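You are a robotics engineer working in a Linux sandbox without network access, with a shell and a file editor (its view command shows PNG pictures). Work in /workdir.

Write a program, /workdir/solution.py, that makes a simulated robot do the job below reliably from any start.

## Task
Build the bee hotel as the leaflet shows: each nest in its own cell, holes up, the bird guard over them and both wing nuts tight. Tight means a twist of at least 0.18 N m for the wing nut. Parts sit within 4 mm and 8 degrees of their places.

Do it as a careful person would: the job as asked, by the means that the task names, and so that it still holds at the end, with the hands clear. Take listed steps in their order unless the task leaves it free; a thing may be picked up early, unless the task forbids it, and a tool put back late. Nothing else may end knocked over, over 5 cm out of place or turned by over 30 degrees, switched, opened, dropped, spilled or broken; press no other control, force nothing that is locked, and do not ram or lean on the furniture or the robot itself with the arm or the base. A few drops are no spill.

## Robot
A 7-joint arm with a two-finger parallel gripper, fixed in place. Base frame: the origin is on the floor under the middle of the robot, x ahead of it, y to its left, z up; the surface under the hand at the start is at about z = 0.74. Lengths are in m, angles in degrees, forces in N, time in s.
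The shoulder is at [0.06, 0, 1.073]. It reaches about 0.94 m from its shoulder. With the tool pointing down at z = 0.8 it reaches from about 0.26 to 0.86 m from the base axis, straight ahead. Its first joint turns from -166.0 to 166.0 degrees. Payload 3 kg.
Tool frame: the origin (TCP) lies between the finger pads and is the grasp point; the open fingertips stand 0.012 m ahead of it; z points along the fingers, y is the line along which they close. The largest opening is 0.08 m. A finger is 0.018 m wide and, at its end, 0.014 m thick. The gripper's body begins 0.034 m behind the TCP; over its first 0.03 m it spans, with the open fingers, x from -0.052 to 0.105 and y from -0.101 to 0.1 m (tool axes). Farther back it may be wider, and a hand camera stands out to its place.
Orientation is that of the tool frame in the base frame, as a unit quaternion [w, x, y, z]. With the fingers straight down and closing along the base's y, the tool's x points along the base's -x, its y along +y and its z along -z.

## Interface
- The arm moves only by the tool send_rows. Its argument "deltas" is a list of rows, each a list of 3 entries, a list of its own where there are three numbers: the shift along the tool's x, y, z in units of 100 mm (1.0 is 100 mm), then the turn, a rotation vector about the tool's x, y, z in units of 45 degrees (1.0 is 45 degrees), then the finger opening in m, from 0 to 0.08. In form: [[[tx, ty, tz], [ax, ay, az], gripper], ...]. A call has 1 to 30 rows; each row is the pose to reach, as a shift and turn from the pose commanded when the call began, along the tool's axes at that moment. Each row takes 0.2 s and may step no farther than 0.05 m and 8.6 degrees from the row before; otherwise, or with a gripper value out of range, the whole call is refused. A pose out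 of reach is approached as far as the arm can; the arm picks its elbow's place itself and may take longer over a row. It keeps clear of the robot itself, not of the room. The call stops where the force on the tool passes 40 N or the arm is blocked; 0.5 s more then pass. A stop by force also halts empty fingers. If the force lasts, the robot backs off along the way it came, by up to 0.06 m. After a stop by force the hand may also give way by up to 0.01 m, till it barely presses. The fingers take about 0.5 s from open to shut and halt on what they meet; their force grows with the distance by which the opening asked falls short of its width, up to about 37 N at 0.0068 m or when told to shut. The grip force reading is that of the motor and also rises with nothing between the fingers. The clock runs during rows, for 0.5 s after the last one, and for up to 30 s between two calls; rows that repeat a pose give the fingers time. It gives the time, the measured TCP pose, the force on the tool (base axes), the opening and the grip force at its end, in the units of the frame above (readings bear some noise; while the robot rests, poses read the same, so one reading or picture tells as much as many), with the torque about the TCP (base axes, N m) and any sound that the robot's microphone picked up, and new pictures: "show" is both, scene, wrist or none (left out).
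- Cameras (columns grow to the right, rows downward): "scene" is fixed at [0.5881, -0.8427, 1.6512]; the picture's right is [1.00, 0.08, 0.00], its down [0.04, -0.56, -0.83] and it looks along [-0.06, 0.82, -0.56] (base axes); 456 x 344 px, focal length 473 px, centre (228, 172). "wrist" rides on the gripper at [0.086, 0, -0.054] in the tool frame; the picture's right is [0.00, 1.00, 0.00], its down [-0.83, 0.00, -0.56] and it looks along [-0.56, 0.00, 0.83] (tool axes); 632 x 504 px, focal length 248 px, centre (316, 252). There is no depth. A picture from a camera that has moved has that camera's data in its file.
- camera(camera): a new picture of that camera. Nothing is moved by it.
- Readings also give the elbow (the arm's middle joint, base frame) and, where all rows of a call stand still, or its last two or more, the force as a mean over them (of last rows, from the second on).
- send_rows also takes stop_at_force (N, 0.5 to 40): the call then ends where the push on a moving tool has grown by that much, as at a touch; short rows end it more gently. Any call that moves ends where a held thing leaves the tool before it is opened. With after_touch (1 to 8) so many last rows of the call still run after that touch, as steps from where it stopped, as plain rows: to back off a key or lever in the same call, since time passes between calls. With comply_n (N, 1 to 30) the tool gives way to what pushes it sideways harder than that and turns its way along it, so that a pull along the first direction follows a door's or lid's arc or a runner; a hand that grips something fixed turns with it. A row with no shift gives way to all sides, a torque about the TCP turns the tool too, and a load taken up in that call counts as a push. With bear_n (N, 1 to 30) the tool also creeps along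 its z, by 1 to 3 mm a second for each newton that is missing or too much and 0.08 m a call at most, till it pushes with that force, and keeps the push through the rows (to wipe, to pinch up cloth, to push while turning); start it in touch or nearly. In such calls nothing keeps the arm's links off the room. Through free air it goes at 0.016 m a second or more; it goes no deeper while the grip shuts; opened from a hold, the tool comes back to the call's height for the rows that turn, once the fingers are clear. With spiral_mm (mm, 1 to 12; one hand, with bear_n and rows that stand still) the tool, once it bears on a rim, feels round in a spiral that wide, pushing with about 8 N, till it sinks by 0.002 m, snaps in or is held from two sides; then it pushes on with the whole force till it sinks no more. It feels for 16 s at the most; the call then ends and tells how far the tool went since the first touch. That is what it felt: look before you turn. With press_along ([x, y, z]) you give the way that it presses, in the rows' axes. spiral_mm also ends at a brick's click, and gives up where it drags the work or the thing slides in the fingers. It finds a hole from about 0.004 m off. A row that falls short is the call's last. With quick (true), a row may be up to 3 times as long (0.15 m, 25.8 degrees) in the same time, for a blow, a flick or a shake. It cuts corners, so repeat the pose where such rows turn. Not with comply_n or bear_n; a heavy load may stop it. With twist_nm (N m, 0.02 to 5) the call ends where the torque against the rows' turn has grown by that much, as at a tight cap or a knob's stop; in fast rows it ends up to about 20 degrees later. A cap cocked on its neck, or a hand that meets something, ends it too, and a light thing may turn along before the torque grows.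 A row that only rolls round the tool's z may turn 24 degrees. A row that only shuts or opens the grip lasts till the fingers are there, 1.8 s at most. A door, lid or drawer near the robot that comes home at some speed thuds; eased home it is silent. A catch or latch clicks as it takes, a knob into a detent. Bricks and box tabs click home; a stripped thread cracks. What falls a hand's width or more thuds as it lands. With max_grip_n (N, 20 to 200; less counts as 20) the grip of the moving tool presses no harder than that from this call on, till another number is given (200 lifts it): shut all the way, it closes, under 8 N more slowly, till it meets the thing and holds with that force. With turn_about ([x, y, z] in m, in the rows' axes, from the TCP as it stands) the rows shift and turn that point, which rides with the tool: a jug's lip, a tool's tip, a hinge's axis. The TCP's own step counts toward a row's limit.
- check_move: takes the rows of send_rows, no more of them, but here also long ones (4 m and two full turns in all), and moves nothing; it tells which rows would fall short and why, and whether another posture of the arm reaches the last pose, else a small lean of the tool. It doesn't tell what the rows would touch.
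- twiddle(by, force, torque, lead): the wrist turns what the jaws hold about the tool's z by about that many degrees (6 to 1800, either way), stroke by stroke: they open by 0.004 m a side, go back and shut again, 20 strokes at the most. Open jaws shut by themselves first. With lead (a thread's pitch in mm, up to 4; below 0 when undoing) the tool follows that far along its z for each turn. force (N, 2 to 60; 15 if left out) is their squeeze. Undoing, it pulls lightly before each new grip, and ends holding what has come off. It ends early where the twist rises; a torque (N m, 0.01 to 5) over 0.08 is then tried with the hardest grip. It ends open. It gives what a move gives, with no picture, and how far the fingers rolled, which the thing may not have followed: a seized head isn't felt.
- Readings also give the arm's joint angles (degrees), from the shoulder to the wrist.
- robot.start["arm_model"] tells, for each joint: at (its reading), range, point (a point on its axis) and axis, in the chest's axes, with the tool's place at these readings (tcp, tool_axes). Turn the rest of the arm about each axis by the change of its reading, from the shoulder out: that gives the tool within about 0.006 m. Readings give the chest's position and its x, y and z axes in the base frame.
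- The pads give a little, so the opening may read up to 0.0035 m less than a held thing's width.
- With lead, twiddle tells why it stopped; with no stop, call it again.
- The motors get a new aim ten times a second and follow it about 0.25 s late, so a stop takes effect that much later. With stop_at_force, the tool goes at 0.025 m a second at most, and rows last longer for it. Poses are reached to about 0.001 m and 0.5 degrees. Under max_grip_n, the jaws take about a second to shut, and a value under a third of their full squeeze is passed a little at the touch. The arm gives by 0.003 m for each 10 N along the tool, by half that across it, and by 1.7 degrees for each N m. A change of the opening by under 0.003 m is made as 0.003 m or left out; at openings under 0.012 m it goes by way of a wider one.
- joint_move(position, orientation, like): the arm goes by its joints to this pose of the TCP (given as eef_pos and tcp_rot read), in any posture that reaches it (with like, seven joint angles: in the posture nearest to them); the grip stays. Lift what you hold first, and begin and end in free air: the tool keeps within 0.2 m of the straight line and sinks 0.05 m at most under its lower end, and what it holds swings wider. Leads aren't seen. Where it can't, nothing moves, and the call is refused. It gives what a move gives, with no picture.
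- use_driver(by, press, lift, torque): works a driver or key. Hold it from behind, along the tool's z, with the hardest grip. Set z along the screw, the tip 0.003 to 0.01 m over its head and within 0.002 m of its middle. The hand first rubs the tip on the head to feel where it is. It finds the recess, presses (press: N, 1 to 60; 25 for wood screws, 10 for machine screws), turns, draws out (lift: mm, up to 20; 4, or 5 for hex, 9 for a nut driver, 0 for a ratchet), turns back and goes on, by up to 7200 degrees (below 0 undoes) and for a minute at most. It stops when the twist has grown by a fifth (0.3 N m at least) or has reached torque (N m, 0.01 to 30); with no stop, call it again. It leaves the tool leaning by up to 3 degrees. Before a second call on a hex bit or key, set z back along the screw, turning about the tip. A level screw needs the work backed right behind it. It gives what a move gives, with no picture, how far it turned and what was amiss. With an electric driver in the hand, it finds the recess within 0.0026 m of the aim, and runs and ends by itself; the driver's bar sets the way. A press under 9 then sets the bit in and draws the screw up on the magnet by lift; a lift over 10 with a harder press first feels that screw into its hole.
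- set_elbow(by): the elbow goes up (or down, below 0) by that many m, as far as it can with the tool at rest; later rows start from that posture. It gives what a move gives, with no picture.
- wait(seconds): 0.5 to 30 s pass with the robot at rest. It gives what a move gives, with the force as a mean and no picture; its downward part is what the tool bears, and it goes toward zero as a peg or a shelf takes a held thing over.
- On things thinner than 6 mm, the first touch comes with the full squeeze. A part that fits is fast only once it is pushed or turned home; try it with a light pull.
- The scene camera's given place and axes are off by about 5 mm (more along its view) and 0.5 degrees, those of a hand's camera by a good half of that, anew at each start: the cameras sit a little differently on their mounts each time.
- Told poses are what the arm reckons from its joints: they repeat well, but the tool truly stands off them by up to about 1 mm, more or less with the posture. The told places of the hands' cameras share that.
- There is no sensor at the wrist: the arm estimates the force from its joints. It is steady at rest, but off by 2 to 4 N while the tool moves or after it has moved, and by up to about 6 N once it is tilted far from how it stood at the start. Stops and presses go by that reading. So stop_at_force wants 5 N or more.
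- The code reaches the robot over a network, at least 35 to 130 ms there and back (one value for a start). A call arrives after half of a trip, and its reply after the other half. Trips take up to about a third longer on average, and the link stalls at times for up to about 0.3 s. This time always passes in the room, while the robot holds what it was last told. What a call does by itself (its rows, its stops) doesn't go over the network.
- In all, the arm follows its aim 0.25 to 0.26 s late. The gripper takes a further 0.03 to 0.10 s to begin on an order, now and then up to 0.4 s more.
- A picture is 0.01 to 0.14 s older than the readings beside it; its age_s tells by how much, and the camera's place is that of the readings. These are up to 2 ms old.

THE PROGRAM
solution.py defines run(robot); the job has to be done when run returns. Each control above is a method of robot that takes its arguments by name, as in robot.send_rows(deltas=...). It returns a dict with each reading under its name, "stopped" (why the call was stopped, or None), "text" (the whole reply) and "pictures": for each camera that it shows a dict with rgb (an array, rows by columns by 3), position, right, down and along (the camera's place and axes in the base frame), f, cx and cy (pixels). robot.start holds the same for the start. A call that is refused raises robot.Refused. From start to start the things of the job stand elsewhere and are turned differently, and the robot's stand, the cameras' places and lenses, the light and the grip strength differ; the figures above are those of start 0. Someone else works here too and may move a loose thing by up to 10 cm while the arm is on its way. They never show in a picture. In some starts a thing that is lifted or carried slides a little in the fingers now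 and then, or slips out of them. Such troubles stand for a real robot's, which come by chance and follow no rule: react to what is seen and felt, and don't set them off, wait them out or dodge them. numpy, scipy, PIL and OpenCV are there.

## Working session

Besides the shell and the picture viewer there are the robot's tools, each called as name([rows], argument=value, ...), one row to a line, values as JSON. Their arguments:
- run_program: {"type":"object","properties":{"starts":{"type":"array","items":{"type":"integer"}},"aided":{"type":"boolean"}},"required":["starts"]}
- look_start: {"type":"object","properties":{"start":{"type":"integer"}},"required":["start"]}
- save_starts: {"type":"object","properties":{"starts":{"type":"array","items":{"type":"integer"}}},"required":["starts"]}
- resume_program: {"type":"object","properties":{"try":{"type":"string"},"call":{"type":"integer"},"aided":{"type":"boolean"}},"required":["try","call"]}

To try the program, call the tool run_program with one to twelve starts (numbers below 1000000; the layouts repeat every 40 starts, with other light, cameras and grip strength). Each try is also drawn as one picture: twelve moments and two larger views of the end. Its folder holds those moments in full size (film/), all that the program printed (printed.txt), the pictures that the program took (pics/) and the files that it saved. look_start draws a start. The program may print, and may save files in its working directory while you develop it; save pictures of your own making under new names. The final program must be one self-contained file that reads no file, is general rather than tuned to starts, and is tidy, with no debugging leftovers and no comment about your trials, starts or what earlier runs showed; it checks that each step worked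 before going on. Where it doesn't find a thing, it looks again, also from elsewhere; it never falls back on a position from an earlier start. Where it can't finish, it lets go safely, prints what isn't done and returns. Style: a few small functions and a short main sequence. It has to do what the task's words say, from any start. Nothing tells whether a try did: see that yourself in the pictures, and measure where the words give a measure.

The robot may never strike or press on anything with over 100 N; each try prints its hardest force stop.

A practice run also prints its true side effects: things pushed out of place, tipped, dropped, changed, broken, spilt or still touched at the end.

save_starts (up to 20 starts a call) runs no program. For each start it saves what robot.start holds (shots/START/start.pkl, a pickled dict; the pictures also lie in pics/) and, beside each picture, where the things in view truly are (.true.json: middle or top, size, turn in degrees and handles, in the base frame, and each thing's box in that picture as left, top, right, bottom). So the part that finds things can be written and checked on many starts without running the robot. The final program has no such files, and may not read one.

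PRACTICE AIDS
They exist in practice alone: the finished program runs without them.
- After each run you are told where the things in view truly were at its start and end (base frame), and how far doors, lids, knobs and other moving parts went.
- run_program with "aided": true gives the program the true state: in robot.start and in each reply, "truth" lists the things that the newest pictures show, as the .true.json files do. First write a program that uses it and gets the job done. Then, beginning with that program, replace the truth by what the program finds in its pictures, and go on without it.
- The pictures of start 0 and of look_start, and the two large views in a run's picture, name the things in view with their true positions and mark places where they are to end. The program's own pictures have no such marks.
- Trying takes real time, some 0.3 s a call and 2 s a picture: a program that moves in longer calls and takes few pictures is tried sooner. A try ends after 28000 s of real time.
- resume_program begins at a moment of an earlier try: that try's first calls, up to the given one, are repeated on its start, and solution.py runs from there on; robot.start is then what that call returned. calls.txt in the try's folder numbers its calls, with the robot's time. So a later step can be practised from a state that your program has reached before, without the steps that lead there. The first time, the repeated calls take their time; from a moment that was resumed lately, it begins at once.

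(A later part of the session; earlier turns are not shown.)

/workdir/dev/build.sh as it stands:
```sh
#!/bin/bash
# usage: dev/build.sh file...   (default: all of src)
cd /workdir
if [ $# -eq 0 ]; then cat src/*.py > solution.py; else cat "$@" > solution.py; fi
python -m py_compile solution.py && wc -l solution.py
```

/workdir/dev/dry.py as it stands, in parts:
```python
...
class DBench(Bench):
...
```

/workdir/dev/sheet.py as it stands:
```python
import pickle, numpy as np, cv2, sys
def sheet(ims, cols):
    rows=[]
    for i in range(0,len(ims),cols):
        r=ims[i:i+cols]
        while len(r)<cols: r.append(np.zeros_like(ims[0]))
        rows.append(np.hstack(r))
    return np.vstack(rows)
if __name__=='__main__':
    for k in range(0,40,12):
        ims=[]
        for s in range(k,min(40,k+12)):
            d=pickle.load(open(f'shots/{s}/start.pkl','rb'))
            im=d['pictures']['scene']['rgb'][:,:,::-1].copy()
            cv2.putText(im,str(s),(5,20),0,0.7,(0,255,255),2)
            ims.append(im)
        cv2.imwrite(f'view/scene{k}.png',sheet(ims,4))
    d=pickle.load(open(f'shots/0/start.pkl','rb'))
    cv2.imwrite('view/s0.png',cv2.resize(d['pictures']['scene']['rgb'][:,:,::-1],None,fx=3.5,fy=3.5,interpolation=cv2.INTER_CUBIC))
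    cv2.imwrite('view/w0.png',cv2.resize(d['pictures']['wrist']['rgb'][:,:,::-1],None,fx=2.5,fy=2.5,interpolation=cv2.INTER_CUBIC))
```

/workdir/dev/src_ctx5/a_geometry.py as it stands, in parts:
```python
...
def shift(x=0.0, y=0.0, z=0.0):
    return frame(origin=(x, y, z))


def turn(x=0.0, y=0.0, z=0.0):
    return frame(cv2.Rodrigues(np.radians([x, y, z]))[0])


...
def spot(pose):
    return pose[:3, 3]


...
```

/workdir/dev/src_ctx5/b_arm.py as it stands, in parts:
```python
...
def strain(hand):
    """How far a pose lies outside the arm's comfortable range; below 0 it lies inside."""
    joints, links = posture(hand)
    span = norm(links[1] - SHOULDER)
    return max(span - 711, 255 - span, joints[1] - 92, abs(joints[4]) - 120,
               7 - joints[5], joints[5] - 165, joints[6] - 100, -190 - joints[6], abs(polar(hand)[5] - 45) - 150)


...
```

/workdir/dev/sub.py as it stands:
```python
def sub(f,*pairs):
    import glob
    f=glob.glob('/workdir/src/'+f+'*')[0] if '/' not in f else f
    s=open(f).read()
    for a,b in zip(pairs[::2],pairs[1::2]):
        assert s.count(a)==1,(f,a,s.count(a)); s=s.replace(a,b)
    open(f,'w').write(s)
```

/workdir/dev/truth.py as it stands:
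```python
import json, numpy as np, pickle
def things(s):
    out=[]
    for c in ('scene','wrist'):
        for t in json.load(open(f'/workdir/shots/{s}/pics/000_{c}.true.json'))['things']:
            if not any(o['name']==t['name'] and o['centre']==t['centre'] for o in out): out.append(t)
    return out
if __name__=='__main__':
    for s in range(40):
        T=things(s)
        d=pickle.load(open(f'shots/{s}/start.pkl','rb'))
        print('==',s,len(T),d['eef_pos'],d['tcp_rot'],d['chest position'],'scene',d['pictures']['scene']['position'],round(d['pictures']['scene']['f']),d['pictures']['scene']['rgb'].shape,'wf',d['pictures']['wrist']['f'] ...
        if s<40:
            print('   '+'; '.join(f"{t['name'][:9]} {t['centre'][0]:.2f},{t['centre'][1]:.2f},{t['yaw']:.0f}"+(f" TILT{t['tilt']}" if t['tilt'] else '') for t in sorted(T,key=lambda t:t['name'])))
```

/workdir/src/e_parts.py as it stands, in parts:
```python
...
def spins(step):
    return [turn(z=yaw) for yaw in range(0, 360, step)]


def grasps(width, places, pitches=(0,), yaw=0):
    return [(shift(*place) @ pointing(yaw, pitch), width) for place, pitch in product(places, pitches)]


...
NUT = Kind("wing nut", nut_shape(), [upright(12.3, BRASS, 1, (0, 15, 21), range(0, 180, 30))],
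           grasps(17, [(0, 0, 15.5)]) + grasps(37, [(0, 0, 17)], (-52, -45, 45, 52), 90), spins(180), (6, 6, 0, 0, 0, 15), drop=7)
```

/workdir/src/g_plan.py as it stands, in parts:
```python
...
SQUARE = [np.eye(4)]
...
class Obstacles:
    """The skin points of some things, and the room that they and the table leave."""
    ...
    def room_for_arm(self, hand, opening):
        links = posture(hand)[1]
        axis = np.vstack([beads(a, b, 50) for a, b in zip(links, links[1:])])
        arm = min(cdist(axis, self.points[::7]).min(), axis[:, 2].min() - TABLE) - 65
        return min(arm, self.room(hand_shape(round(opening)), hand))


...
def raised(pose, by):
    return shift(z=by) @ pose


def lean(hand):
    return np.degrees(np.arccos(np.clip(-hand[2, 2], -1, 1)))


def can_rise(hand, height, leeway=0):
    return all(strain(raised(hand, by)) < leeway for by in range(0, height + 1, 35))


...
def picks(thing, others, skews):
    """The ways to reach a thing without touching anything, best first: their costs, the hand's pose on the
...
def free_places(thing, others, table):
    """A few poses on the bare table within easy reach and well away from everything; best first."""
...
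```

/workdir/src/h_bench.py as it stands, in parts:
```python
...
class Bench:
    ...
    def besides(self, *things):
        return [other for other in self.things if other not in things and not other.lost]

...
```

```bash
cd /workdir; cat src/g_plan.py src/h_bench.py
```

```text
# ---------------------------------------------------------------- planning

SQUARE = [np.eye(4)]
ASKEW = [turn(x=roll, z=yaw) for roll, yaw in product((0, -6, 6, -10, 10), (0, -12, 12, -22, 22))]


class Obstacles:
    """The skin points of some things, and the room that they and the table leave."""

    def __init__(self, things):
        self.points = np.vstack([np.zeros((1, 3)), *(thing.skin for thing in things)])

    def room(self, shape, pose):
        local, corners = apply(inverse(pose), self.points), np.vstack(shape.corners)
        near = ((local > corners.min(0) - 30) & (local < corners.max(0) + 30)).all(1)
        return min(shape.gaps(local[near]).min(initial=30), lowest(shape, pose) - TABLE)

    def room_for_arm(self, hand, opening):
        links = posture(hand)[1]
        axis = np.vstack([beads(a, b, 50) for a, b in zip(links, links[1:])])
        arm = min(cdist(axis, self.points[::7]).min(), axis[:, 2].min() - TABLE) - 65
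        return min(arm, self.room(hand_shape(round(opening)), hand))


def lowest(shape, pose):
    return apply(pose, np.vstack(shape.corners))[:, 2].min()


def raised(pose, by):
    return shift(z=by) @ pose


def lean(hand):
    return np.degrees(np.arccos(np.clip(-hand[2, 2], -1, 1)))


def can_rise(hand, height, leeway=0):
    return all(strain(raised(hand, by)) < leeway for by in range(0, height + 1, 35))


def awkwardness(hand):
    return lean(hand) + abs(polar(hand)[5] - 45) / 15 + max(strain(hand) + 12, 0)


def picks(thing, others, skews):
    """The ways to reach a thing without touching anything, best first: their costs, the hand's pose on the
    thing before and after the fingers have squared it up, and the width between the fingers."""
    kind, obstacles, options = thing.kind, Obstacles(others), []
    floor = max(TABLE, lowest(thing.shape, thing.pose)) + (4.5 if kind is GUARD else 1.5)
    for twin, (grasp, width), skew in product(kind.twins, kind.grasps, skews):
        hand = thing.pose @ twin @ grasp @ skew
        if lean(hand) > 53 or abs(hand[2, 1]) > 0.3:
            continue
        rise = max(0, floor - lowest(hand_shape(width + 12), hand))
        on_pads = (abs(rise * hand[2, :3]) < (7.5, 1.6, 10)).all()
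        failed = sum(norm(six_of(inverse(earlier) @ hand)) < 14 for earlier in thing.tries) > 1
        if on_pads and not failed and can_rise(hand, 70):
            hand = raised(hand, rise)
            room, reach = obstacles.room_for_arm(hand, width + 12), inverse(thing.pose) @ hand
            if room > 1.2:
                cost = awkwardness(hand) + 5 * max(9 - room, 0) + 50 * abs(hand[2, 1]) + 2 * norm(six_of(skew))
                options.append((cost, reach, inverse(twin) @ reach @ inverse(skew), width))
    return sorted(options, key=lambda option: option[0])


def setting(kind, grasp, width, goal, obstacles, near=None, leeway=0):
    """How to bring a thing in this grasp to its goal: the cost, the thing's pose, and the height
    above that pose at which the fingers have to let go. None if there is no way."""
    best = None
    for pose in (goal @ twin for twin in kind.twins if twin[2, 2] > 0):
        hand = pose @ grasp
        cost = awkwardness(hand) - lean(hand) / 2 + (0 if near is None else abs(polar(hand)[5] - polar(near)[5]))
        if lean(hand) < 63 + leeway and can_rise(hand, 140, leeway):
            for rise in range(1, kind.drop + leeway + 1, 2):
                if best and cost + 2 * rise > best[0]:
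                    break
                if obstacles.room_for_arm(raised(hand, rise), width + 7) > 2:
                    best = cost + 2 * rise, pose, rise
    return best


def plan(thing, goals, others, skews=SQUARE):
    """The best way to take a thing to the first of the goals that it can be brought to, and that goal; or None."""
    obstacles, options = Obstacles(others), picks(thing, others, skews)
    for goal in goals if options else []:
        best, tried = None, {}
        for cost, reach, grasp, width in options:
            if best and cost > best[0]:
                break
            key = tuple(np.round(grasp, 1).flat)
            if key not in tried:
                tried[key] = setting(thing.kind, grasp, width, goal, obstacles)
            if tried[key] and (not best or cost + tried[key][0] < best[0]):
                best = cost + tried[key][0], reach, grasp, width
        if best:
            return best[1:], goal
    return None


def free_places(thing, others, table):
    """A few poses on the bare table within easy reach and well away from everything; best first."""
    points, rated, places = Obstacles(others).points[::5, :2], [], []
    for radius, azimuth in product(range(430, 680, 30), range(-120, 121, 4)):
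        place = SHOULDER[:2] + radius * heading(azimuth)[:2]
        room = min(norm(points - place).min(), 2 * inside(table, place), 150)
        rated.append((room - 0.05 * norm(place - thing.middle[:2]), standing(*place, TABLE, azimuth)))
    for worth, place in sorted(rated, key=lambda entry: -entry[0]):
        if not places or (worth > 50 and all(apart(place, other) > 80 for other in places)):
            places.append(place)
    return places[:4]


def goals_aside(thing, others, table):
    """Poses to set a thing aside in: upright, or else, for a fallen one, a step nearer to being stood up."""
    places = free_places(thing, others, table)
    yield from (place for place in places if thing.fallen or apart(place, thing.pose) > 70)
    attitudes = [*thing.kind.perches, *(rest.attitude for rest in thing.kind.rests[1:])] * thing.fallen
    goals = [place @ turn(z=yaw) @ attitude @ shift(z=-thing.shape.middle[2])
             for attitude, place, yaw in product(attitudes, places, (0, 180, 30, 210, -30, 150))]
    for _ in range(2):
        targets, places = places, []
        for goal in goals:
            if plan(Thing(thing.kind, goal), targets, others):
                places.append(goal)
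                yield goal


def plan_aside(thing, others, table):
    return (plan(thing, goals_aside(thing, others, table), others)
            or plan(thing, goals_aside(thing, others, table), others, ASKEW))


def viewpoint(target, distance, spin, things):
    """A hand pose near the given spin from which the camera has a clear look at a point."""
    obstacles, ray = Obstacles(things), unit(CAMERA[:3, :3] @ (0, -0.2, 1))
    options = product(range(-90, 181, 30), (0, 15, -20, -40), (distance, distance + 70, distance + 140))
    options = sorted(options, key=lambda option: abs(option[0] - spin) + 3 * abs(option[1]) + option[2])
    for blockers, (yaw, pitch, far) in product((things, []), options):
        axes = pointing(bearing(target - SHOULDER) + yaw, pitch)
        hand = shift(*(target - apply(axes, spot(CAMERA) + far * ray))) @ axes
        eye = spot(hand @ CAMERA)
        hidden = any(t.shape.hides(apply(inverse(t.pose), [target]), apply(inverse(t.pose), eye), -1)[0]
                     for t in blockers if t.skin[:, 2].max() > target[2] + 10 and t.kind is not CASE)
        if not hidden and strain(hand) < 0 and obstacles.room_for_arm(hand, OPEN) > 20:
            return hand
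    return None


def detours(start, goal, cruise):
    """Ever wider ways from one pose to another: straight, over the top, and round near the shoulder."""
    if apart(start, goal) < 150:
        yield [goal]
    ways = [*((cruise + more, 999, 1) for more in (0, 30, 60, 120, 180)), (cruise + 30, 740, 0), (cruise + 90, 700, 0),
            (cruise + 120, 620, 1), (1130, 520, 0), (1130, 520, 1)]
    for height, radius, leaning in ways:
        ends = [raised(pose, np.clip(height - pose[2, 3], 0, 999 if radius == 999 else 90)) for pose in (start, goal)]
        tops = [from_polar(min(r, radius), azimuth, max(z, height), leaning * lean_x, leaning * lean_y, spin)
                for r, azimuth, z, lean_x, lean_y, spin in map(polar, ends)]
        yield [ends[0], *tops, ends[1], goal]


# ---------------------------------------------------------------- the bench

class Bench:
    """The arm, the things that it knows of, and the one that it holds."""

    def __init__(self, robot, kinds):
        scene = camera_pose(robot.start["pictures"]["scene"])
        self.middle = spot(scene) + scene[:3, 2] * (TABLE - scene[2, 3]) / scene[2, 2]
        self.things = [Thing(kind, shift(*self.middle), lost=True) for kind in kinds]
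        self.arm, self.case = Arm(robot), self.things[0]
        self.table = self.held = self.grasp = None

    def besides(self, *things):
        return [other for other in self.things if other not in things and not other.lost]

    def travel(self, goal):
        """Goes to a pose by the first way that keeps the hand and its load clear of everything,
        and feels its way once it is lower than the tops of the nests."""
        arm, obstacles = self.arm, Obstacles(self.besides(self.held))
        loads = [(self.held.shape, inverse(self.grasp))] if self.held else []

        def room(hand):
            return min([obstacles.room_for_arm(hand, max(arm.gap, arm.aim)),
                        *(obstacles.room(shape, hand @ pose) for shape, pose in loads)])

        def hang(hand):
            return max(hand[2, 3] - lowest(shape, hand @ pose) for shape, pose in [(hand_shape(0), np.eye(4)), *loads])

        over = raised(goal, max(0, TABLE + 97 + hang(goal) - goal[2, 3]))
        needed = min(12, 0.7 * min(room(arm.pose), room(over)) - 1.5)
        for corners in detours(arm.pose, over, TABLE + (110 if loads else 170) + max(hang(arm.pose), hang(goal))):
            poses = [pose for a, b in zip([arm.pose, *corners], corners) for pose in route(a, b, 15)]
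            if room(goal) > 1.5 and all(strain(pose) < 6 and room(pose) > needed for pose in poses):
                arm.go(*corners)
                if over[2, 3] > goal[2, 3] and not arm.feel(goal):
                    raise Trouble("the hand met something on its way down")
                return
        raise Trouble("there is no clear way for the arm")

    def look(self):
        view = self.arm.look()
        if self.held:
            self.held.pose = self.arm.pose @ inverse(self.grasp)
        return view

    def look_at(self, point, distance, spins):
        """Pictures of a point from several sides, as far as the arm gets there."""
        views = []
        for spin in spins:
            hand = viewpoint(point, distance, spin, self.besides(self.held))
            if hand is not None:
                self.travel(hand)
                views.append(self.look())
        return views

    def sweep(self, radius=570, spin=90):
        """Pictures along an arc high over the table."""
        azimuths, views = bearing(self.middle - SHOULDER) + np.linspace(-56, 52, 8), []
        for azimuth in azimuths if polar(self.arm.pose)[1] < azimuths[4] else azimuths[::-1]:
            axes, eye = pointing(azimuth + spin, 19), SHOULDER + radius * heading(azimuth) + 52 * UP
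            self.travel(shift(*(eye - spot(axes @ CAMERA))) @ axes)
            views.append(self.look())
        return views

    def place(self, thing, pose):
        thing.pose, thing.lost = pose, False
        for part in self.things:
            if part.seat is not None and thing is self.case:
                part.pose = pose @ part.seat

    def refit(self, thing, views, across=5):
        """Brings a thing's pose up to date; tells whether the views show it about where it was."""
        slack = (across, across, 1.5 * (thing.kind in (SPACER, NUT)), 0, 0, across * (2 if thing.kind is NUT else 0.8))
        pose, share = tightest_fit(thing.shape, thing.pose, views, [slack, *thing.kind.upsets], self.besides(thing))
        expected = not thing.lost and norm(apply(pose, thing.shape.middle) - thing.middle) < 3
        there = share > (0.55 if not expected else 0.28 if thing.kind is SPACER else 0.42)
        if there:
            self.place(thing, pose)
        return there

    def expect(self, thing, views):
        if not self.refit(thing, views):
            thing.lost = True
            raise Trouble(f"the {thing.kind.name} is not where it was")

    def discover(self, things, views, radius=650):
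        """Looks in the views for those of the things that are lost, round their last places."""
        for thing in things:
            found = thing.lost and views and find(thing.kind, views, self.besides(thing), self.table, thing.middle, radius)
            if found:
                self.place(thing, found.pose)

    def review(self, point):
        """Looks anew at the loose things near a point."""
        views = self.look_at(np.r_[point[:2], TABLE + 45], 300, (-45, 45, 135))
        near = [thing for thing in self.things if thing.seat is None and thing is not self.held
                and thing.kind is not LEAFLET and norm(thing.middle[:2] - point[:2]) < 220]
        for thing in near if views else []:
            thing.lost = not self.refit(thing, views)
        self.discover(near, views, 200)

    def search(self, thing):
        """Looks for a lost thing, first round its last place and then along arcs over the whole table."""
        if thing.lost:
            self.review(thing.middle)
        for radius, spin in ((570, 90), (480, -60), (680, 150)):
            if thing.lost:
                self.discover([thing, *self.things], self.sweep(radius, spin), 800)
        if thing.lost:
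            raise Trouble(f"the {thing.kind.name} is nowhere to be seen")


def calibrate(case, views):
    level = raised(case.pose, TABLE - case.pose[2, 3])
    case.pose, _ = fit(case.shape, level, views, (8, 8, 0, 0, 0, 3, 3, 3, 4, 0.5, 0.5, 0.5))


def survey(bench):
    """Finds the case and the leaflet, measures the camera's mount on the case, and finds all else."""
    case, leaflet = bench.things[:2]
    views = bench.sweep()
    bench.table = table_outline(views, bench.middle)
    bench.discover([case], views)
    bench.search(case)
    calibrate(case, views)
    bench.discover([leaflet], views)
    bench.search(leaflet)
    rounds = bench.look_at(apply(case.pose, (0, 25, 82)), 270, (150, 60, -30, -90))
    calibrate(case, rounds)
    bench.table = table_outline(views, bench.middle)
    bench.discover(bench.things, views + rounds)
    for thing in bench.things:
        bench.search(thing)
    return True
```

```bash
cd /workdir; cat src/i_handle.py src/j_main.py; cat dev/instr.py dev/drop3.py dev/t1.py
```

```text
# ---------------------------------------------------------------- handling

TIGHT, THREAD, NUT_DOWN = 0.3, 1.0, 136.5
MOTTLED = 0.17


def lift_clear(obstacles, shape, pose, room):
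    """The least height to raise a shape by, so that it has the given room there and above."""
    return next((by + 3 for by in range(150, 0, -3) if obstacles.room(shape, raised(pose, by)) < room), 3)


def take(bench, thing, reach, grasp, width):
    """Looks closely at a thing and shuts the fingers on it; fingers that come askew square it up."""
    arm, top = bench.arm, thing.skin[:, 2].max()
    arm.aim = OPEN
    far = bench.look_at(np.r_[thing.middle[:2], top], 240 if thing.kind in (GUARD, LONG) else 190, [polar(thing.pose @ reach)[5]])
    bench.expect(thing, far)
    above = max(top + 22 - lowest(fingers_shape(0), thing.pose @ reach),
                lift_clear(Obstacles(bench.besides(thing)), hand_shape(OPEN), thing.pose @ reach, 15))
    bench.travel(raised(thing.pose @ reach, above))
    near = [bench.look()]
    bench.expect(thing, near)
    bench.refit(thing, near + far, 2)
    arm.aim, hand = min(width + 12, OPEN), thing.pose @ reach
    arm.go(raised(hand, above - 8))
    if not arm.feel(hand):
        raise Trouble(f"the fingers met something at the {thing.kind.name}")
    arm.grip(0)
    if abs(arm.gap + 1 - width) > 3.5:
        thing.lost = True
        raise Trouble(f"the fingers missed the {thing.kind.name}")
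    thing.pose = hand @ inverse(grasp)


def pick(bench, thing, reach, grasp, width):
    thing.tries += (thing.pose @ reach,)
    take(bench, thing, reach, grasp, width)
    bench.held, bench.grasp = thing, grasp
    clear = lift_clear(Obstacles(bench.besides(thing)), thing.shape, thing.pose, 8)
    bench.arm.go(raised(bench.arm.pose, 30 + min(50, clear)))


def check_grasp(bench, view):
    """Measures how the held thing sits between the fingers; tells whether the view shows it."""
    held, slacks = bench.held, ((1, 0.5, 1, 0.7, 0.7, 0.7), (5, 0.6, 7, 1.5, 8, 1.5), (18, 0.6, 10, 1.5, 14, 1.5))
    pose, share = tightest_fit(held.shape, held.pose, [view], slacks, bench.besides(held), view.hand)
    if share > 0.45:
        held.pose, bench.grasp = pose, inverse(pose) @ view.hand
    return share > 0.45


def line_up(bench, goal_of, on_case):
    """Brings the held thing just over its goal, by the camera; gives its pose at the goal and the release height."""
    held = bench.held
    for attempt in range(6):
        obstacles = Obstacles(bench.besides(held))
        way = setting(held.kind, bench.grasp, bench.arm.gap + 1, goal_of(), obstacles, bench.arm.pose if attempt else None, 5)
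        if not way:
            raise Trouble(f"the {held.kind.name} can't be set down from this grasp")
        _, pose, rise = way
        above = lift_clear(obstacles, held.shape, pose, 5) + (15 if attempt == 0 else 0)
        hand = raised(pose @ bench.grasp, max(above, rise))
        if attempt > 1 and max(apart(bench.arm.pose, hand), *abs(six_of(inverse(bench.arm.pose) @ hand)[3:])) < 0.3 * (attempt + 1):
            bench.arm.go(hand)
            return pose, rise
        (bench.arm.go if attempt else bench.travel)(hand)
        view = bench.look()
        if not check_grasp(bench, view) and on_case:
            raise Trouble(f"the {held.kind.name} does not sit in the fingers as it should")
        if on_case:
            bench.expect(bench.case, [view])
    raise Trouble(f"the {held.kind.name} does not line up")


def let_go(bench):
    arm = bench.arm
    arm.grip(arm.gap + 8)
    bench.held = None
    arm.go(raised(arm.pose, 75))


def put(bench, goal_of, on_case):
    """Lowers the held thing to its goal and lets go; where it is blocked, tries a little to each side."""
    arm, held = bench.arm, bench.held
    for aside in ((0, 0), (0, 0), (0, 1), (0, -1), (1, 0), (-1, 0)):
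        pose, rise = line_up(bench, lambda: goal_of() @ shift(*aside), on_case)
        start, end = arm.pose, raised(pose @ bench.grasp, rise)
        if arm.feel(end) or arm.pose[2, 3] < end[2, 3] + 4.5:
            held.pose = pose
            return let_go(bench)
        arm.go(start)
    raise Trouble(f"the {held.kind.name} does not go in")


def put_down(bench):
    """Lays the held thing on a free place, however it sits in the fingers."""
    arm, held = bench.arm, bench.held
    place = free_places(held, bench.besides(held), bench.table)[0]
    hand = from_polar(*polar(place)[:2], TABLE + 230, *polar(arm.pose)[3:])
    with suppress(Trouble):
        bench.travel(shift(*(spot(place) - apply(hand @ inverse(bench.grasp), held.shape.middle))[:2]) @ hand)
    arm.feel(raised(arm.pose, TABLE + 3 - lowest(hand_shape(0), arm.pose)))
    held.pose, held.lost = arm.pose @ inverse(bench.grasp), True
    let_go(bench)


def sits_in(thing, goal):
    errors = [six_of(inverse(goal @ twin) @ thing.pose) for twin in thing.kind.twins]
    return any(norm(error[:2]) < 2.8 and abs(error[2]) < 5 and norm(error[3:]) < 9 for error in errors)


def confirm(bench, thing):
    """Checks on a fresh picture that a thing is where it was put."""
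    slacks = (1, 1, 6, 1, 1, 2), (4, 4, 6, 1, 1, 2)
    pose, share = tightest_fit(thing.shape, thing.pose, [bench.look()], slacks, bench.besides(thing))
    if share < 0.4 or not sits_in(Thing(thing.kind, pose), thing.pose):
        thing.lost = True
        raise Trouble(f"the {thing.kind.name} is not where it was put")


def mottle(views, pose, others):
    """How speckled the top of a lying nest looks; for a hidden top, a value between plain and holed."""
    view = max(views, key=lambda view: unit(spot(view.camera) - spot(pose)) @ pose[:3, 2])
    face = apply(pose, [(x, y, 90) for x, y in product(range(-18, 19), repeat=2) if np.hypot(x, y) < 21])
    face = face[view.shows(face, others)]
    if len(face) < 500 or unit(spot(view.camera) - face[0]) @ pose[:3, 2] < 0.3:
        return MOTTLED
    pairs = [face + step * unit(cross(UP, pose[:3, 2])) for step in (-1.5, 1.5)]
    left, right = sample(view.tint, view.pixels(apply(inverse(view.camera), pairs)))[..., 0]
    return (left - right).std()


def find_holes(bench, nest):
    """Looks at both ends of a fallen nest and takes the more mottled one for that with the holes."""
    ends, views = [nest.pose, nest.pose @ flipped(90)], []
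    for end in ends:
        target = apply(end, (0, 0, 170))
        views += bench.look_at(target, 150, [wrap(bearing(-end[:3, 2]) - bearing(target - SHOULDER), -135)])
    if views:
        nest.pose = max(ends, key=lambda end: mottle(views, end, bench.besides(nest)))
        bench.refit(nest, views)


def set_aside(bench, thing):
    """Moves a thing to a free place within easy reach; tells whether the hand can get at it."""
    if thing.kind in NESTS and thing.fallen:
        find_holes(bench, thing)
    way, goal = plan_aside(thing, bench.besides(thing), bench.table) or (None, None)
    if way:
        pick(bench, thing, *way)
        put(bench, lambda: goal, False)
    return bool(way)


def make_way(bench, thing):
    """Moves a thing that can't be built in from where it is, or else a loose part that is in the hand's way."""
    tall = [other for other in bench.besides(thing) if other.kind in (*NESTS, LONG, SHORT, SPACER) and other.seat is None]
    tall.sort(key=lambda other: other.shape.gaps(apply(inverse(other.pose), [thing.middle]))[0])
    return set_aside(bench, thing) or any(
        plan_aside(thing, bench.besides(thing, *tall[:count + 1]), bench.table) and set_aside(bench, other)
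        for count, other in enumerate(tall[:4]))


def build_in(bench, kind, seat):
    """Makes one move toward having a thing of the kind in the seat; tells whether it is there."""
    loose = [thing for thing in bench.things if thing.kind is kind and thing.seat is None]
    for thing in [bench.case, *loose]:
        bench.search(thing)
    done = next((thing for thing in loose if sits_in(thing, bench.case.pose @ seat)), None)
    for thing in loose:
        ready = not done and not bench.held and (kind is SPACER or not thing.fallen)
        planned = ready and plan(thing, [bench.case.pose @ seat], bench.besides(thing))
        if planned:
            pick(bench, thing, *planned[0])
    if bench.held:
        done = bench.held
        put(bench, lambda: bench.case.pose @ seat, True)
        confirm(bench, done)
    if done:
        done.seat = inverse(bench.case.pose) @ done.pose
    elif not any(make_way(bench, thing) for thing in loose):
        raise Trouble(f"the hand can't get at the {kind.name}")
    return bool(done)


def tighten(bench, seat):
    """Turns the nut on a stud down by half turns until the twist that it bears is measured to be tight.
    The twist is the change of the torque as the fingers let go, which the joints' friction doesn't enter."""
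    arm, twist, (grasp, width) = bench.arm, 0.0, NUT.grasps[0]
    nut = min((thing for thing in bench.things if thing.kind is NUT), key=lambda nut: apart(nut.pose, bench.case.pose @ seat))
    bench.search(nut)
    twin = min(NUT.twins, key=lambda twin: abs(polar(nut.pose @ twin @ grasp)[5] - 85))
    take(bench, nut, twin @ grasp, grasp, width)
    for stroke in range(30):
        degrees = polar(arm.pose)[5] + 85
        if twist > TIGHT / 2 or not arm.roll(degrees, degrees / 360 * THREAD + (stroke == 0), twist_nm=0.35):
            arm.roll(8 if twist > TIGHT / 2 else 4, stride=3)
            held = arm.twist_at_rest()
            arm.grip(26)
            twist = held - arm.twist_at_rest()
        nut.pose = arm.pose @ inverse(grasp)
        if twist > TIGHT or nut.pose[2, 3] < TABLE + NUT_DOWN - 3:
            break
        if polar(arm.pose)[5] < -30:
            arm.grip(50)
            arm.roll(-180, stride=23)
        arm.grip(0)
    let_go(bench)
    if twist < TIGHT or nut.pose[2, 3] > TABLE + NUT_DOWN + 4:
        raise Trouble("a wing nut is not tight")
    nut.seat = inverse(bench.case.pose) @ nut.pose
    return True


def free_hand(bench):
    """Gets the hand empty and clear after a trouble."""
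    arm, held, twisted = bench.arm, bench.held, "out of reach" in bench.arm.reply["text"]
    if held:
        arm.grip(0)
    if held and arm.gap < 2.5:
        held.pose, held.lost, bench.held = arm.pose @ inverse(bench.grasp), True, None
    if not bench.held:
        arm.grip(arm.gap + 8)
    arm.send(route(arm.pose, raised(arm.pose, np.clip(TABLE + 200 - arm.pose[2, 3], 0, 130)), 20))
    if twisted or "out of reach" in arm.reply["text"]:
        arm.unwind(from_polar(500, polar(arm.pose)[1], 1120, 0, 0, 45))
    if bench.held:
        put_down(bench)


def recover(bench):
    """Frees the hand and looks anew at the things round it; a held thing is kept while the case is sought."""
    place = spot(bench.arm.pose)
    if not (bench.held and bench.case.lost):
        free_hand(bench)
        bench.arm.aim = OPEN
        if bench.table is not None:
            bench.review(place)


def persist(bench, step, *details):
    """Repeats a step until it tells that it is done, and recovers from its troubles."""
    trouble = None
    for _ in range(14):
        try:
            if trouble:
                recover(bench)
            trouble = None
            if step(bench, *details):
                return
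        except (Trouble, bench.arm.robot.Refused) as error:
            trouble = error
    raise Trouble(trouble or "the parts are in each other's way")


# ---------------------------------------------------------------- the job

STUDS = (-61, 61)
STEPS = [(LONG, shift(0, 0, 12.5)), (SHORT, standing(-29, 0, 12.5, 90)), (SHORT, standing(29, 0, 12.5, 90)),
         *((SPACER, shift(0, y, 82.5)) for y in STUDS),
         (LOG, shift(0, 93.5, 12.5)), (REED, shift(0, 29, 12.5)), (PALE, shift(-58, 29, 12.5)), (RED, shift(58, 29, 12.5)),
         (BROWN, shift(0, -29, 12.5)), (GREY, shift(-58, -29, 12.5)), (REED, shift(58, -29, 12.5)),
         (GUARD, shift(0, 0, 120.5)), *((NUT, shift(0, y, 142)) for y in STUDS)]
KINDS = [CASE, LEAFLET, LONG, SHORT, SHORT, BOARD, GUARD, LOG, PALE, RED, GREY, BROWN, REED, REED, NUT, NUT, SPACER, SPACER]


def give_up(bench, trouble):
    with suppress(Trouble, bench.arm.robot.Refused):
        free_hand(bench)
    left = [thing.kind.name for thing in bench.things if thing.kind.grasps and thing.seat is None]
    print(f"Not finished: {trouble}. Not built in: {', '.join(left) or 'nothing'}.")


def run(robot):
    bench = Bench(robot, KINDS)
    try:
        persist(bench, survey)
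        for kind, seat in STEPS:
            persist(bench, build_in, kind, seat)
            if kind is NUT:
                persist(bench, tighten, seat)
        print("The bee hotel is built and both wing nuts are tight.")
    except Trouble as trouble:
        give_up(bench, trouble)


# ---- development instrumentation
import pickle as _pk, traceback as _tb, time as _time
np.set_printoptions(precision=2,suppress=True,linewidth=200)
_TRUTH={}; _L=open('log.txt','w'); _N=[0]; _B=[None]; _FITS=[]; _J=[]
def log(*a): print(f'[{_N[0]}]',*a,file=_L,flush=True)
class _Robot:
    def __init__(s,r): s.r=r; s.start=r.start; s.Refused=r.Refused
    def __getattr__(s,n):
        def f(**k):
            o=getattr(s.r,n)(**k); _N[0]+=1
            if 'joint angles' in o: _J.append((_N[0],n,o['joint angles'],o['eef_pos'],o['elbow']))
            if n=='camera': s.last=o
            elif o.get('stopped') or 'out of reach' in o['text'] or 'sound' in o['text'] or 'heard' in o['text']:
                log('  CALL',n,{a:b for a,b in k.items() if a!='deltas'},'|',' ; '.join(l for l in o['text'].split('\n') if not l.startswith(('chest','elbow','tcp_rot','joints allow','time_s','truth','wrist_t','grasp_f'))).replace('the commanded pose','').replace('joint angles','j')[:330])
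            return o
        return f
_KEYS={'stopped','text','time_s','eef_pos','tcp_rot','ft_force','wrist_torque','opening','grasp_force','joint angles','elbow','chest position','chest axes','pictures','mean force',"joints allow a turn about the tool's z of",'truth'}
_fit=fit; _infind=[0]
def _name(shape): return next((v.name for v in globals().values() if isinstance(v,Kind) and v.shape is shape),'?')
def fit(shape,pose,views,slack,others=(),pivot=None):
    q,sh=_fit(shape,pose,views,slack,others,pivot)
    if not _infind[0]:
        pv=standing(*apply(pose,shape.middle),bearing(pose[:3,0])) if pivot is None else pivot
        log('   fit',_name(shape),'hand' if pivot is not None else '',f'{sh:.2f}',six_of(inverse(pv)@q@inverse(pose)@pv),[v.n for v in views])
        _FITS.append(dict(name=_name(shape),before=pose,after=q,share=sh,slack=slack,pivot=pivot,views=[(v.n,v.hand,v.gap) for v in views],mount=_B[0].arm.mount,others=[(t.kind.name,t.pose) for t in others]))
    return q,sh
_find=find
def find(kind,*a):
    _infind[0]=1; LOGF.clear(); t=_find(kind,*a); _infind[0]=0
    rows=sorted([(round(c*s*s,2),round(c,2),round(float(s),2)) for _,_,_,c,s,o in LOGF if not o])[::-1][:3]
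    log('  find',kind.name,t and (t.middle.round(0),round(t.pose[2,2],1)),[tuple(map(float,r)) for r in rows]); return t
_look=Arm.look
def _lk(s):
    was=s.pose; v=_look(s); v.n=_N[0]; v.gap=s.gap; e=six_of(inverse(was)@s.pose)
    if abs(e).max()>0.7: log('   pose off',e)
    b=_B[0]; tr=s.robot.last.get('truth')
    if b and tr:
        _TRUTH[_N[0]]=tr
        for t in b.things:
            c=[x for x in tr if x['name'].endswith(t.kind.name)]
            if not c or t.kind in (CASE,LEAFLET,BOARD) or (t.lost and _N[0]<30): continue
            m=apply(s.pose@inverse(b.grasp),t.shape.middle) if t is b.held else t.middle
            x=min(c,key=lambda x:norm(1000*np.array(x['centre'])-m)); e=1000*np.array(x['centre'])-m
            if t is b.held: log('   TRUE held',t.kind.name,'err(tool)',e@s.pose[:3,:3],'tilt',x['tilt'],'believed',round(np.degrees(np.arccos(min(1,abs((s.pose@inverse(b.grasp))[2,2])))),1))
            elif norm(e)>6 and (len(c)>1 or sum(o.kind is t.kind for o in b.things)==1): log('   TRUE off',t.kind.name,e,'at',x['centre'],'tilt',x['tilt'])
    return v
Arm.look=_lk
def _wrap(owner,name,show):
    f=getattr(owner,name) if owner else globals()[name]
    def g(*a,**k):
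        t=_time.process_time()
        try: r=f(*a,**k)
        except Trouble as e: log(' TROUBLE in',name,':',e); raise
        s=show(r,*a,**k)
        if s is not None: log(s,f'({_time.process_time()-t:.1f}s)' if _time.process_time()-t>2 else '')
        return r
    setattr(owner,name,g) if owner else globals().__setitem__(name,g)
_wrap(Arm,'feel',lambda r,s,goal,*a,**k:f'  feel {r} left {spot(s.pose)-spot(goal)}')
_wrap(Arm,'grip',lambda r,s,o:f'  grip {o} gap {s.gap:.1f} f {s.reply["grasp_force"]}')
_wrap(None,'plan',lambda r,t,*a:None if t not in _B[0].things else f' plan {t.kind.name} '+(f'{polar(t.pose@r[0][0])} g {spot(r[0][1])} w {r[0][2]} goal {polar(r[1])[:3]} up {r[1][2,2]:.1f}' if r else 'NONE'))
_wrap(None,'line_up',lambda r,b,*a,**k:f'  lined up rise {r[1]} {polar(b.arm.pose)} in case {six_of(inverse(b.case.pose)@r[0])}')
_wrap(None,'build_in',lambda r,b,k,*a:f'=== build_in {k.name} {r} t={b.arm.reply["time_s"]}')
_wrap(None,'tighten',lambda r,b,*a:f'=== tighten {r} z={b.arm.pose[2,3]-75-15.5-TABLE:.1f} t={b.arm.reply["time_s"]}')
_wrap(Arm,'twist_at_rest',lambda r,s:f'  twist reading {r} gap {s.gap:.1f} z {s.pose[2,3]-15.5-TABLE:.1f}')
_wrap(Bench,'review',lambda r,s,p:f'  reviewed {p} lost {[t.kind.name for t in s.things if t.lost]}')
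_wrap(None,'mottle',lambda r,v,p,o:f'  mottle {r:.3f}')
_wrap(None,'set_aside',lambda r,b,t:f'=== set_aside {t.kind.name} {r} fallen {t.fallen}')
_wrap(Arm,'unwind',lambda r,s,g:f'  unwound {s.reply["joint angles"]}')
_search=Bench.search; _miss=[0]
def _srch(s,t):
    try: _search(s,t)
    except Trouble:
        _miss[0]+=1
        if _miss[0]>1: raise RuntimeError('dev: gave up on '+t.kind.name)
        raise
Bench.search=_srch
_wrap(None,'put_down',lambda r,b:'  put down')
_init=Bench.__init__
Bench.__init__=lambda s,*a:(_init(s,*a),_B.__setitem__(0,s))[0]
_wrap(None,'recover',lambda r,b:f'=== recovered')
_wrap(None,'survey',lambda r,b,*a:f'=== surveyed, mount {six_of(inverse(CAMERA)@b.arm.mount)} bias {spot(b.arm.bias)}')
_run=run
def run(robot):
    try: _run(_Robot(robot))
    except Exception: s=_tb.format_exc(); log(s); print(s.strip().split('\n')[-1][:200])
    b=_B[0]; _pk.dump(dict(things=[(t.kind.name,t.pose,t.seat,t.lost) for t in b.things],mount=b.arm.mount,bias=b.arm.bias,table=b.table,middle=b.middle,call=_N[0]),open('state.pkl','wb'))
    _pk.dump(_J,open('joints.pkl','wb')); _pk.dump(_FITS,open('fits.pkl','wb')); _pk.dump(_TRUTH,open('truth.pkl','wb'))

# ---- dev: let held things go somewhere on the carry
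_send=Arm.send; _dropped=set(); _rng=[None]
def _sd(s,poses,**k):
    b=_B[0]
    if b.held and len(poses)>9 and not k and id(b.held) not in _dropped and b.held.kind in DROP and not b.held.fallen:
        if _rng[0] is None: _rng[0]=np.random.default_rng(int(abs(b.case.pose[0,3])*100))
        n=int(_rng[0].integers(3,len(poses)-3)); flat=len(_dropped)<FLAT
        _dropped.add(id(b.held))
        if flat:
            p=free_places(b.held,b.besides(b.held),b.table)[1]; b.travel(from_polar(*polar(p)[:2],TABLE+150,0,0,_rng[0].uniform(0,90))); s.go(s.pose@turn(x=35)); poses=[s.pose]*3; n=0
        else: _send(s,poses[:n])
        s.aim=s.gap+10
        try: _send(s,poses[n:n+3])
        except Trouble: pass
        log('=== DEV DROP',b.held.kind.name,n,len(poses)); raise Trouble('dev drop')
    return _send(s,poses,**k)
Arm.send=_sd
import sys; sys.path.insert(0,'/workdir/dev')
from dry import *
for s in (0,10,18,32):
  for yaw in (0,50,100,200,290):
    b=DBench(s); t=[t for t in b.things if t.kind is NUT][0]; p=free_places(t,b.besides(t),b.table)[1]; t.pose=p@turn(z=yaw)@shift(z=8.5)@turn(x=90)
    r=plan_aside(t,b.besides(t),b.table); print(s,yaw,r and (round(lean(t.pose@r[0][0])),r[0][2]),end='; ')
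```

```bash
cd /workdir; dev/build.sh src/*.py dev/instr.py >/dev/null; sed -n 1,60p dev/dry.py; cat dev/off.py | head -30
```

```text
"""Kinematic dry run of the real handling code with true poses."""
import sys; sys.path.insert(0,'/workdir/dev')
import off; from off import *
L=pickle.load(open('/workdir/data/layouts.pkl','rb'))
def world(s):
    T=truths(s); th=[Thing(K[n],p) for n,p in T]
    for y in (-61.5,-119.5):
        p=dict(T)['long']@shift(128,y,6)
        if not any(t.kind is NUT and apart(t.pose,p)<10 for t in th): th.append(Thing(NUT,p))
    th.append(Thing(BOARD,dict(T)['long']@shift(z=-15))); th.append(Thing(LEAFLET,L[s%40]['leaflet']))
    return sorted(th,key=lambda t:t.kind is not CASE)
class DArm:
    def __init__(s,p): s.pose=p; s.aim=s.gap=80; s.mount=CAMERA; s.w=0
    def go(s,*g): s.pose=g[-1]; s.gap=s.aim or s.gap
    def feel(s,g,*a,**k): s.pose=g; return True
    def grip(s,o): s.aim=min(o,80); s.gap=s.aim or s.w-1
    def look(s): return None
class DBench(Bench):
    def __init__(s,n):
        s.things=world(n); s.case=s.things[0]; s.table=L[n%40]['table']; s.held=s.grasp=None; s.notes=[]
        s.arm=DArm(from_polar(550,polar(s.case.pose)[1],1050,0,0,45))
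    def refit(s,*a): return True
_take=off.take
def take_(b,t,reach,grasp,width):
    b.arm.w=width; p=polar(t.pose@reach); b.notes.append(f'{t.kind.name[:5]}{"~" if t.fallen else ""}(r{p[0]:.0f} l{lean(t.pose@reach):.0f} s{p[5]:.0f})'); _take(b,t,reach,grasp,width)
def holes_(b,nest):
    for end in (nest.pose,nest.pose@flipped(90)):
        target=apply(end,(0,0,170)); b.look_at(target,150,[wrap(bearing(-end[:3,2])-bearing(target-SHOULDER),-135)])
off.take=take_; off.find_holes=holes_; off.check_grasp=lambda *a:True; off.confirm=lambda *a:None
def step(b,kind,seat):
    for k in range(7):
        try:
            if off.build_in(b,kind,seat): return True
        except Trouble as e: b.notes.append('!!'+str(e)); return False
    b.notes.append('!!loop'); return False
def fall(b,t,rng):
    o=Obstacles(b.besides(t))
    for k in range(600):
        yaw=rng.uniform(0,360); c=t.middle[:2]+rng.uniform(20,85)*heading(yaw+rng.normal(0,25)-90)[:2]
        if t.kind in (LONG,SHORT): c=t.middle[:2]+rng.uniform(0,1)*(b.case.middle[:2]-t.middle[:2])+rng.normal(0,70,2)
        p=standing(*c,TABLE,yaw+rng.choice([0,180],p=[.8,.2]))@t.kind.rests[1].attitude@shift(z=-t.shape.middle[2])
        if all(x.shape.gaps(apply(inverse(x.pose)@raised(p,1),t.shape.skin)).min()>0 for x in b.besides(t)) and o.room(t.shape,raised(p,3))>1 and inside(b.table,c)>20: t.pose=p; return True
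def trial(a):
    s,i=a; b=DBench(s); rng=np.random.default_rng(s*100+i)
    for kind,seat in STEPS[:i]:
        t=next((t for t in b.things if t.kind is kind and t.seat is None),None)
        if t: t.seat=seat; t.pose=b.case.pose@seat
    kind,seat=STEPS[i]; ts=[t for t in b.things if t.kind is kind and t.seat is None]
    if not ts or not fall(b,ts[0],rng): return None
    for t in ts[1:]: t.seat=np.eye(4)
    p=polar(shift(*ts[0].middle)); ok=step(b,kind,seat)
    return ok,f'{s}:{i} r{p[0]:.0f} '+' '.join(b.notes)
def whole(s):
    b=DBench(s); ok=all(step(b,k,seat) for k,seat in STEPS if any(t.kind is k and t.seat is None for t in b.things))
    return ok and len(b.notes)<=16,f'{s} {ok} '+' '.join(n for n in b.notes if ' l0 ' not in n)
if __name__=='__main__':
    from multiprocessing import Pool
    with Pool(os.cpu_count()) as P:
        R=P.map(whole,range(40),1) if sys.argv[1]=='whole' else P.map(trial,eval(sys.argv[1]),1)
    R=[r for r in R if r]; print(sum(r[0] for r in R),'of',len(R),'mean picks',np.mean([r[1].count('(') for r in R]).round(2))
"""Offline helpers: load run pictures as Views."""
import sys,glob,json,os,pickle,time,re
sys.path.insert(0,'/workdir/dev')
for f in sorted(glob.glob('/workdir/src/*.py')): exec(compile(open(f).read(),f,'exec'))
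from sheet import sheet
import truth as _t
class FakeArm:
    def __init__(s): s.mount=CAMERA; s.gap=80; s.bias=np.eye(4)
def picture(f):
    p=json.load(open(f[:-4]+'.json')); p['rgb']=cv2.imread(f)[...,::-1].copy(); return p
def mkview(p,arm,gap=80):
    arm.pose=arm.bias@camera_pose(p)@inverse(CAMERA); arm.gap=gap; v=View(p,arm); v.rgb=p['rgb']; return v
def run_dir(r): return glob.glob(f'/workdir/runs/{r}*')[0] if not os.path.isdir(r) else r
def run_views(r,which=slice(1,9),arm=None):
    arm=arm or FakeArm(); fs=sorted(glob.glob(run_dir(r)+'/pics/*_wrist.png'))[which]
    return arm,[mkview(picture(f),arm) for f in fs]
KEY={'bee hotel case':'case','long divider':'long','short divider':'short','spacer':'spacer','pale nest block':'pale','reed bundle':'reed','red nest block':'red','grey nest block':'grey','brown nest block':'brown','nest log':'log','bird guard':'guard','wing nut':'nut'}
def true_pose(t):
    c=1000*np.array(t['centre']); n=KEY.get(t['name']); P=standing(*c,t['yaw'])
    if n=='case': return P@shift(0,-35.4,-74.5)
    if n=='spacer' and t['tilt']>45: return P@turn(x=90)@shift(z=-19)
    return P@shift(z=-{'long':35,'short':35,'spacer':19,'guard':8,'nut':11}.get(n,45))
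def truths(start): return [(KEY[t['name']],true_pose(t)) for t in _t.things(start%40) if t['name'] in KEY]
def overlay(v,items,fx=2,box=None,others=()):
    pts=[v.trace(s,p,p,others)[0] for s,p in items]; allp=np.vstack(pts+[np.zeros((0,2))])
    if box is None: x0,y0,x1,y1=0,0,632,470
    elif len(box)==2:
        c=(allp.max(0)+allp.min(0))/2 if len(allp) else np.array([316,252]); x0,y0=np.clip(c-np.array(box)/2,0,np.array([632,504])-box).astype(int); x1,y1=x0+box[0],y0+box[1]
    else: x0,y0,x1,y1=box
    im=cv2.resize(v.rgb[y0:y1,x0:x1,::-1],None,fx=fx,fy=fx,interpolation=cv2.INTER_CUBIC)
```

```bash
cd /workdir; cat > dev/t1.py <<'E'
import sys; sys.path.insert(0,'/workdir/dev')
from dry import *
for s in (0,10):
  for yaw in (0,50,100,200,290):
    b=DBench(s); t=[t for t in b.things if t.kind is NUT][0]; p=free_places(t,b.besides(t),b.table)[-1]; t.pose=p@turn(z=yaw)@shift(z=8.5)@turn(x=90)
    o=picks(t,b.besides(t),SQUARE); print(s,yaw,len(o),end=': ')
    for c,reach,grasp,w in o:
        for g in free_places(t,b.besides(t),b.table)[:1]:
            for tw in NUT.twins:
                h=g@tw@grasp; print(spot(grasp).round(1),round(lean(h)),round(strain(h)),can_rise(h,140),round(Obstacles(b.besides(t)).room_for_arm(raised(h,7),44),1),end=' | ')
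    print()
E
python dev/t1.py
```

```text
0 0 0: 
0 50 0: 
0 100 0: 
0 200 2: [ 0. -8. 17.] 52 -28 True -32.8 | [ 0. -8. 17.] 52 8 False -32.8 | [ 0.  -7.8 17. ] 45 -30 True -23.4 | [ 0.  -7.8 17. ] 45 10 False -19.8 | 
0 290 0: 
10 0 0: 
10 50 0: 
10 100 0: 
10 200 1: [ 0. -8. 17.] 52 -39 True -32.8 | [ 0. -8. 17.] 52 29 False -32.8 | 
10 290 0: 
```

```bash
cd /workdir; cat dev/sub.py; python - <<'E'
import sys; sys.path.insert(0,'dev')
from sub import sub
sub('e_', 'grasps(17, [(0, 0, 15.5)]) + grasps(37, [(0, 0, 17)], (-52, -45, 45, 52), 90), spins(180), (6, 6, 0, 0, 0, 15), drop=7)', 'grasps(17, [(0, 0, 15.5)]), spins(180), (6, 6, 0, 0, 0, 15))')
E
dev/build.sh src/*.py dev/instr.py
```

```text
def sub(f,*pairs):
    import glob
    f=glob.glob('/workdir/src/'+f+'*')[0] if '/' not in f else f
    s=open(f).read()
    for a,b in zip(pairs[::2],pairs[1::2]):
        assert s.count(a)==1,(f,a,s.count(a)); s=s.replace(a,b)
    open(f,'w').write(s)
1543 solution.py
```

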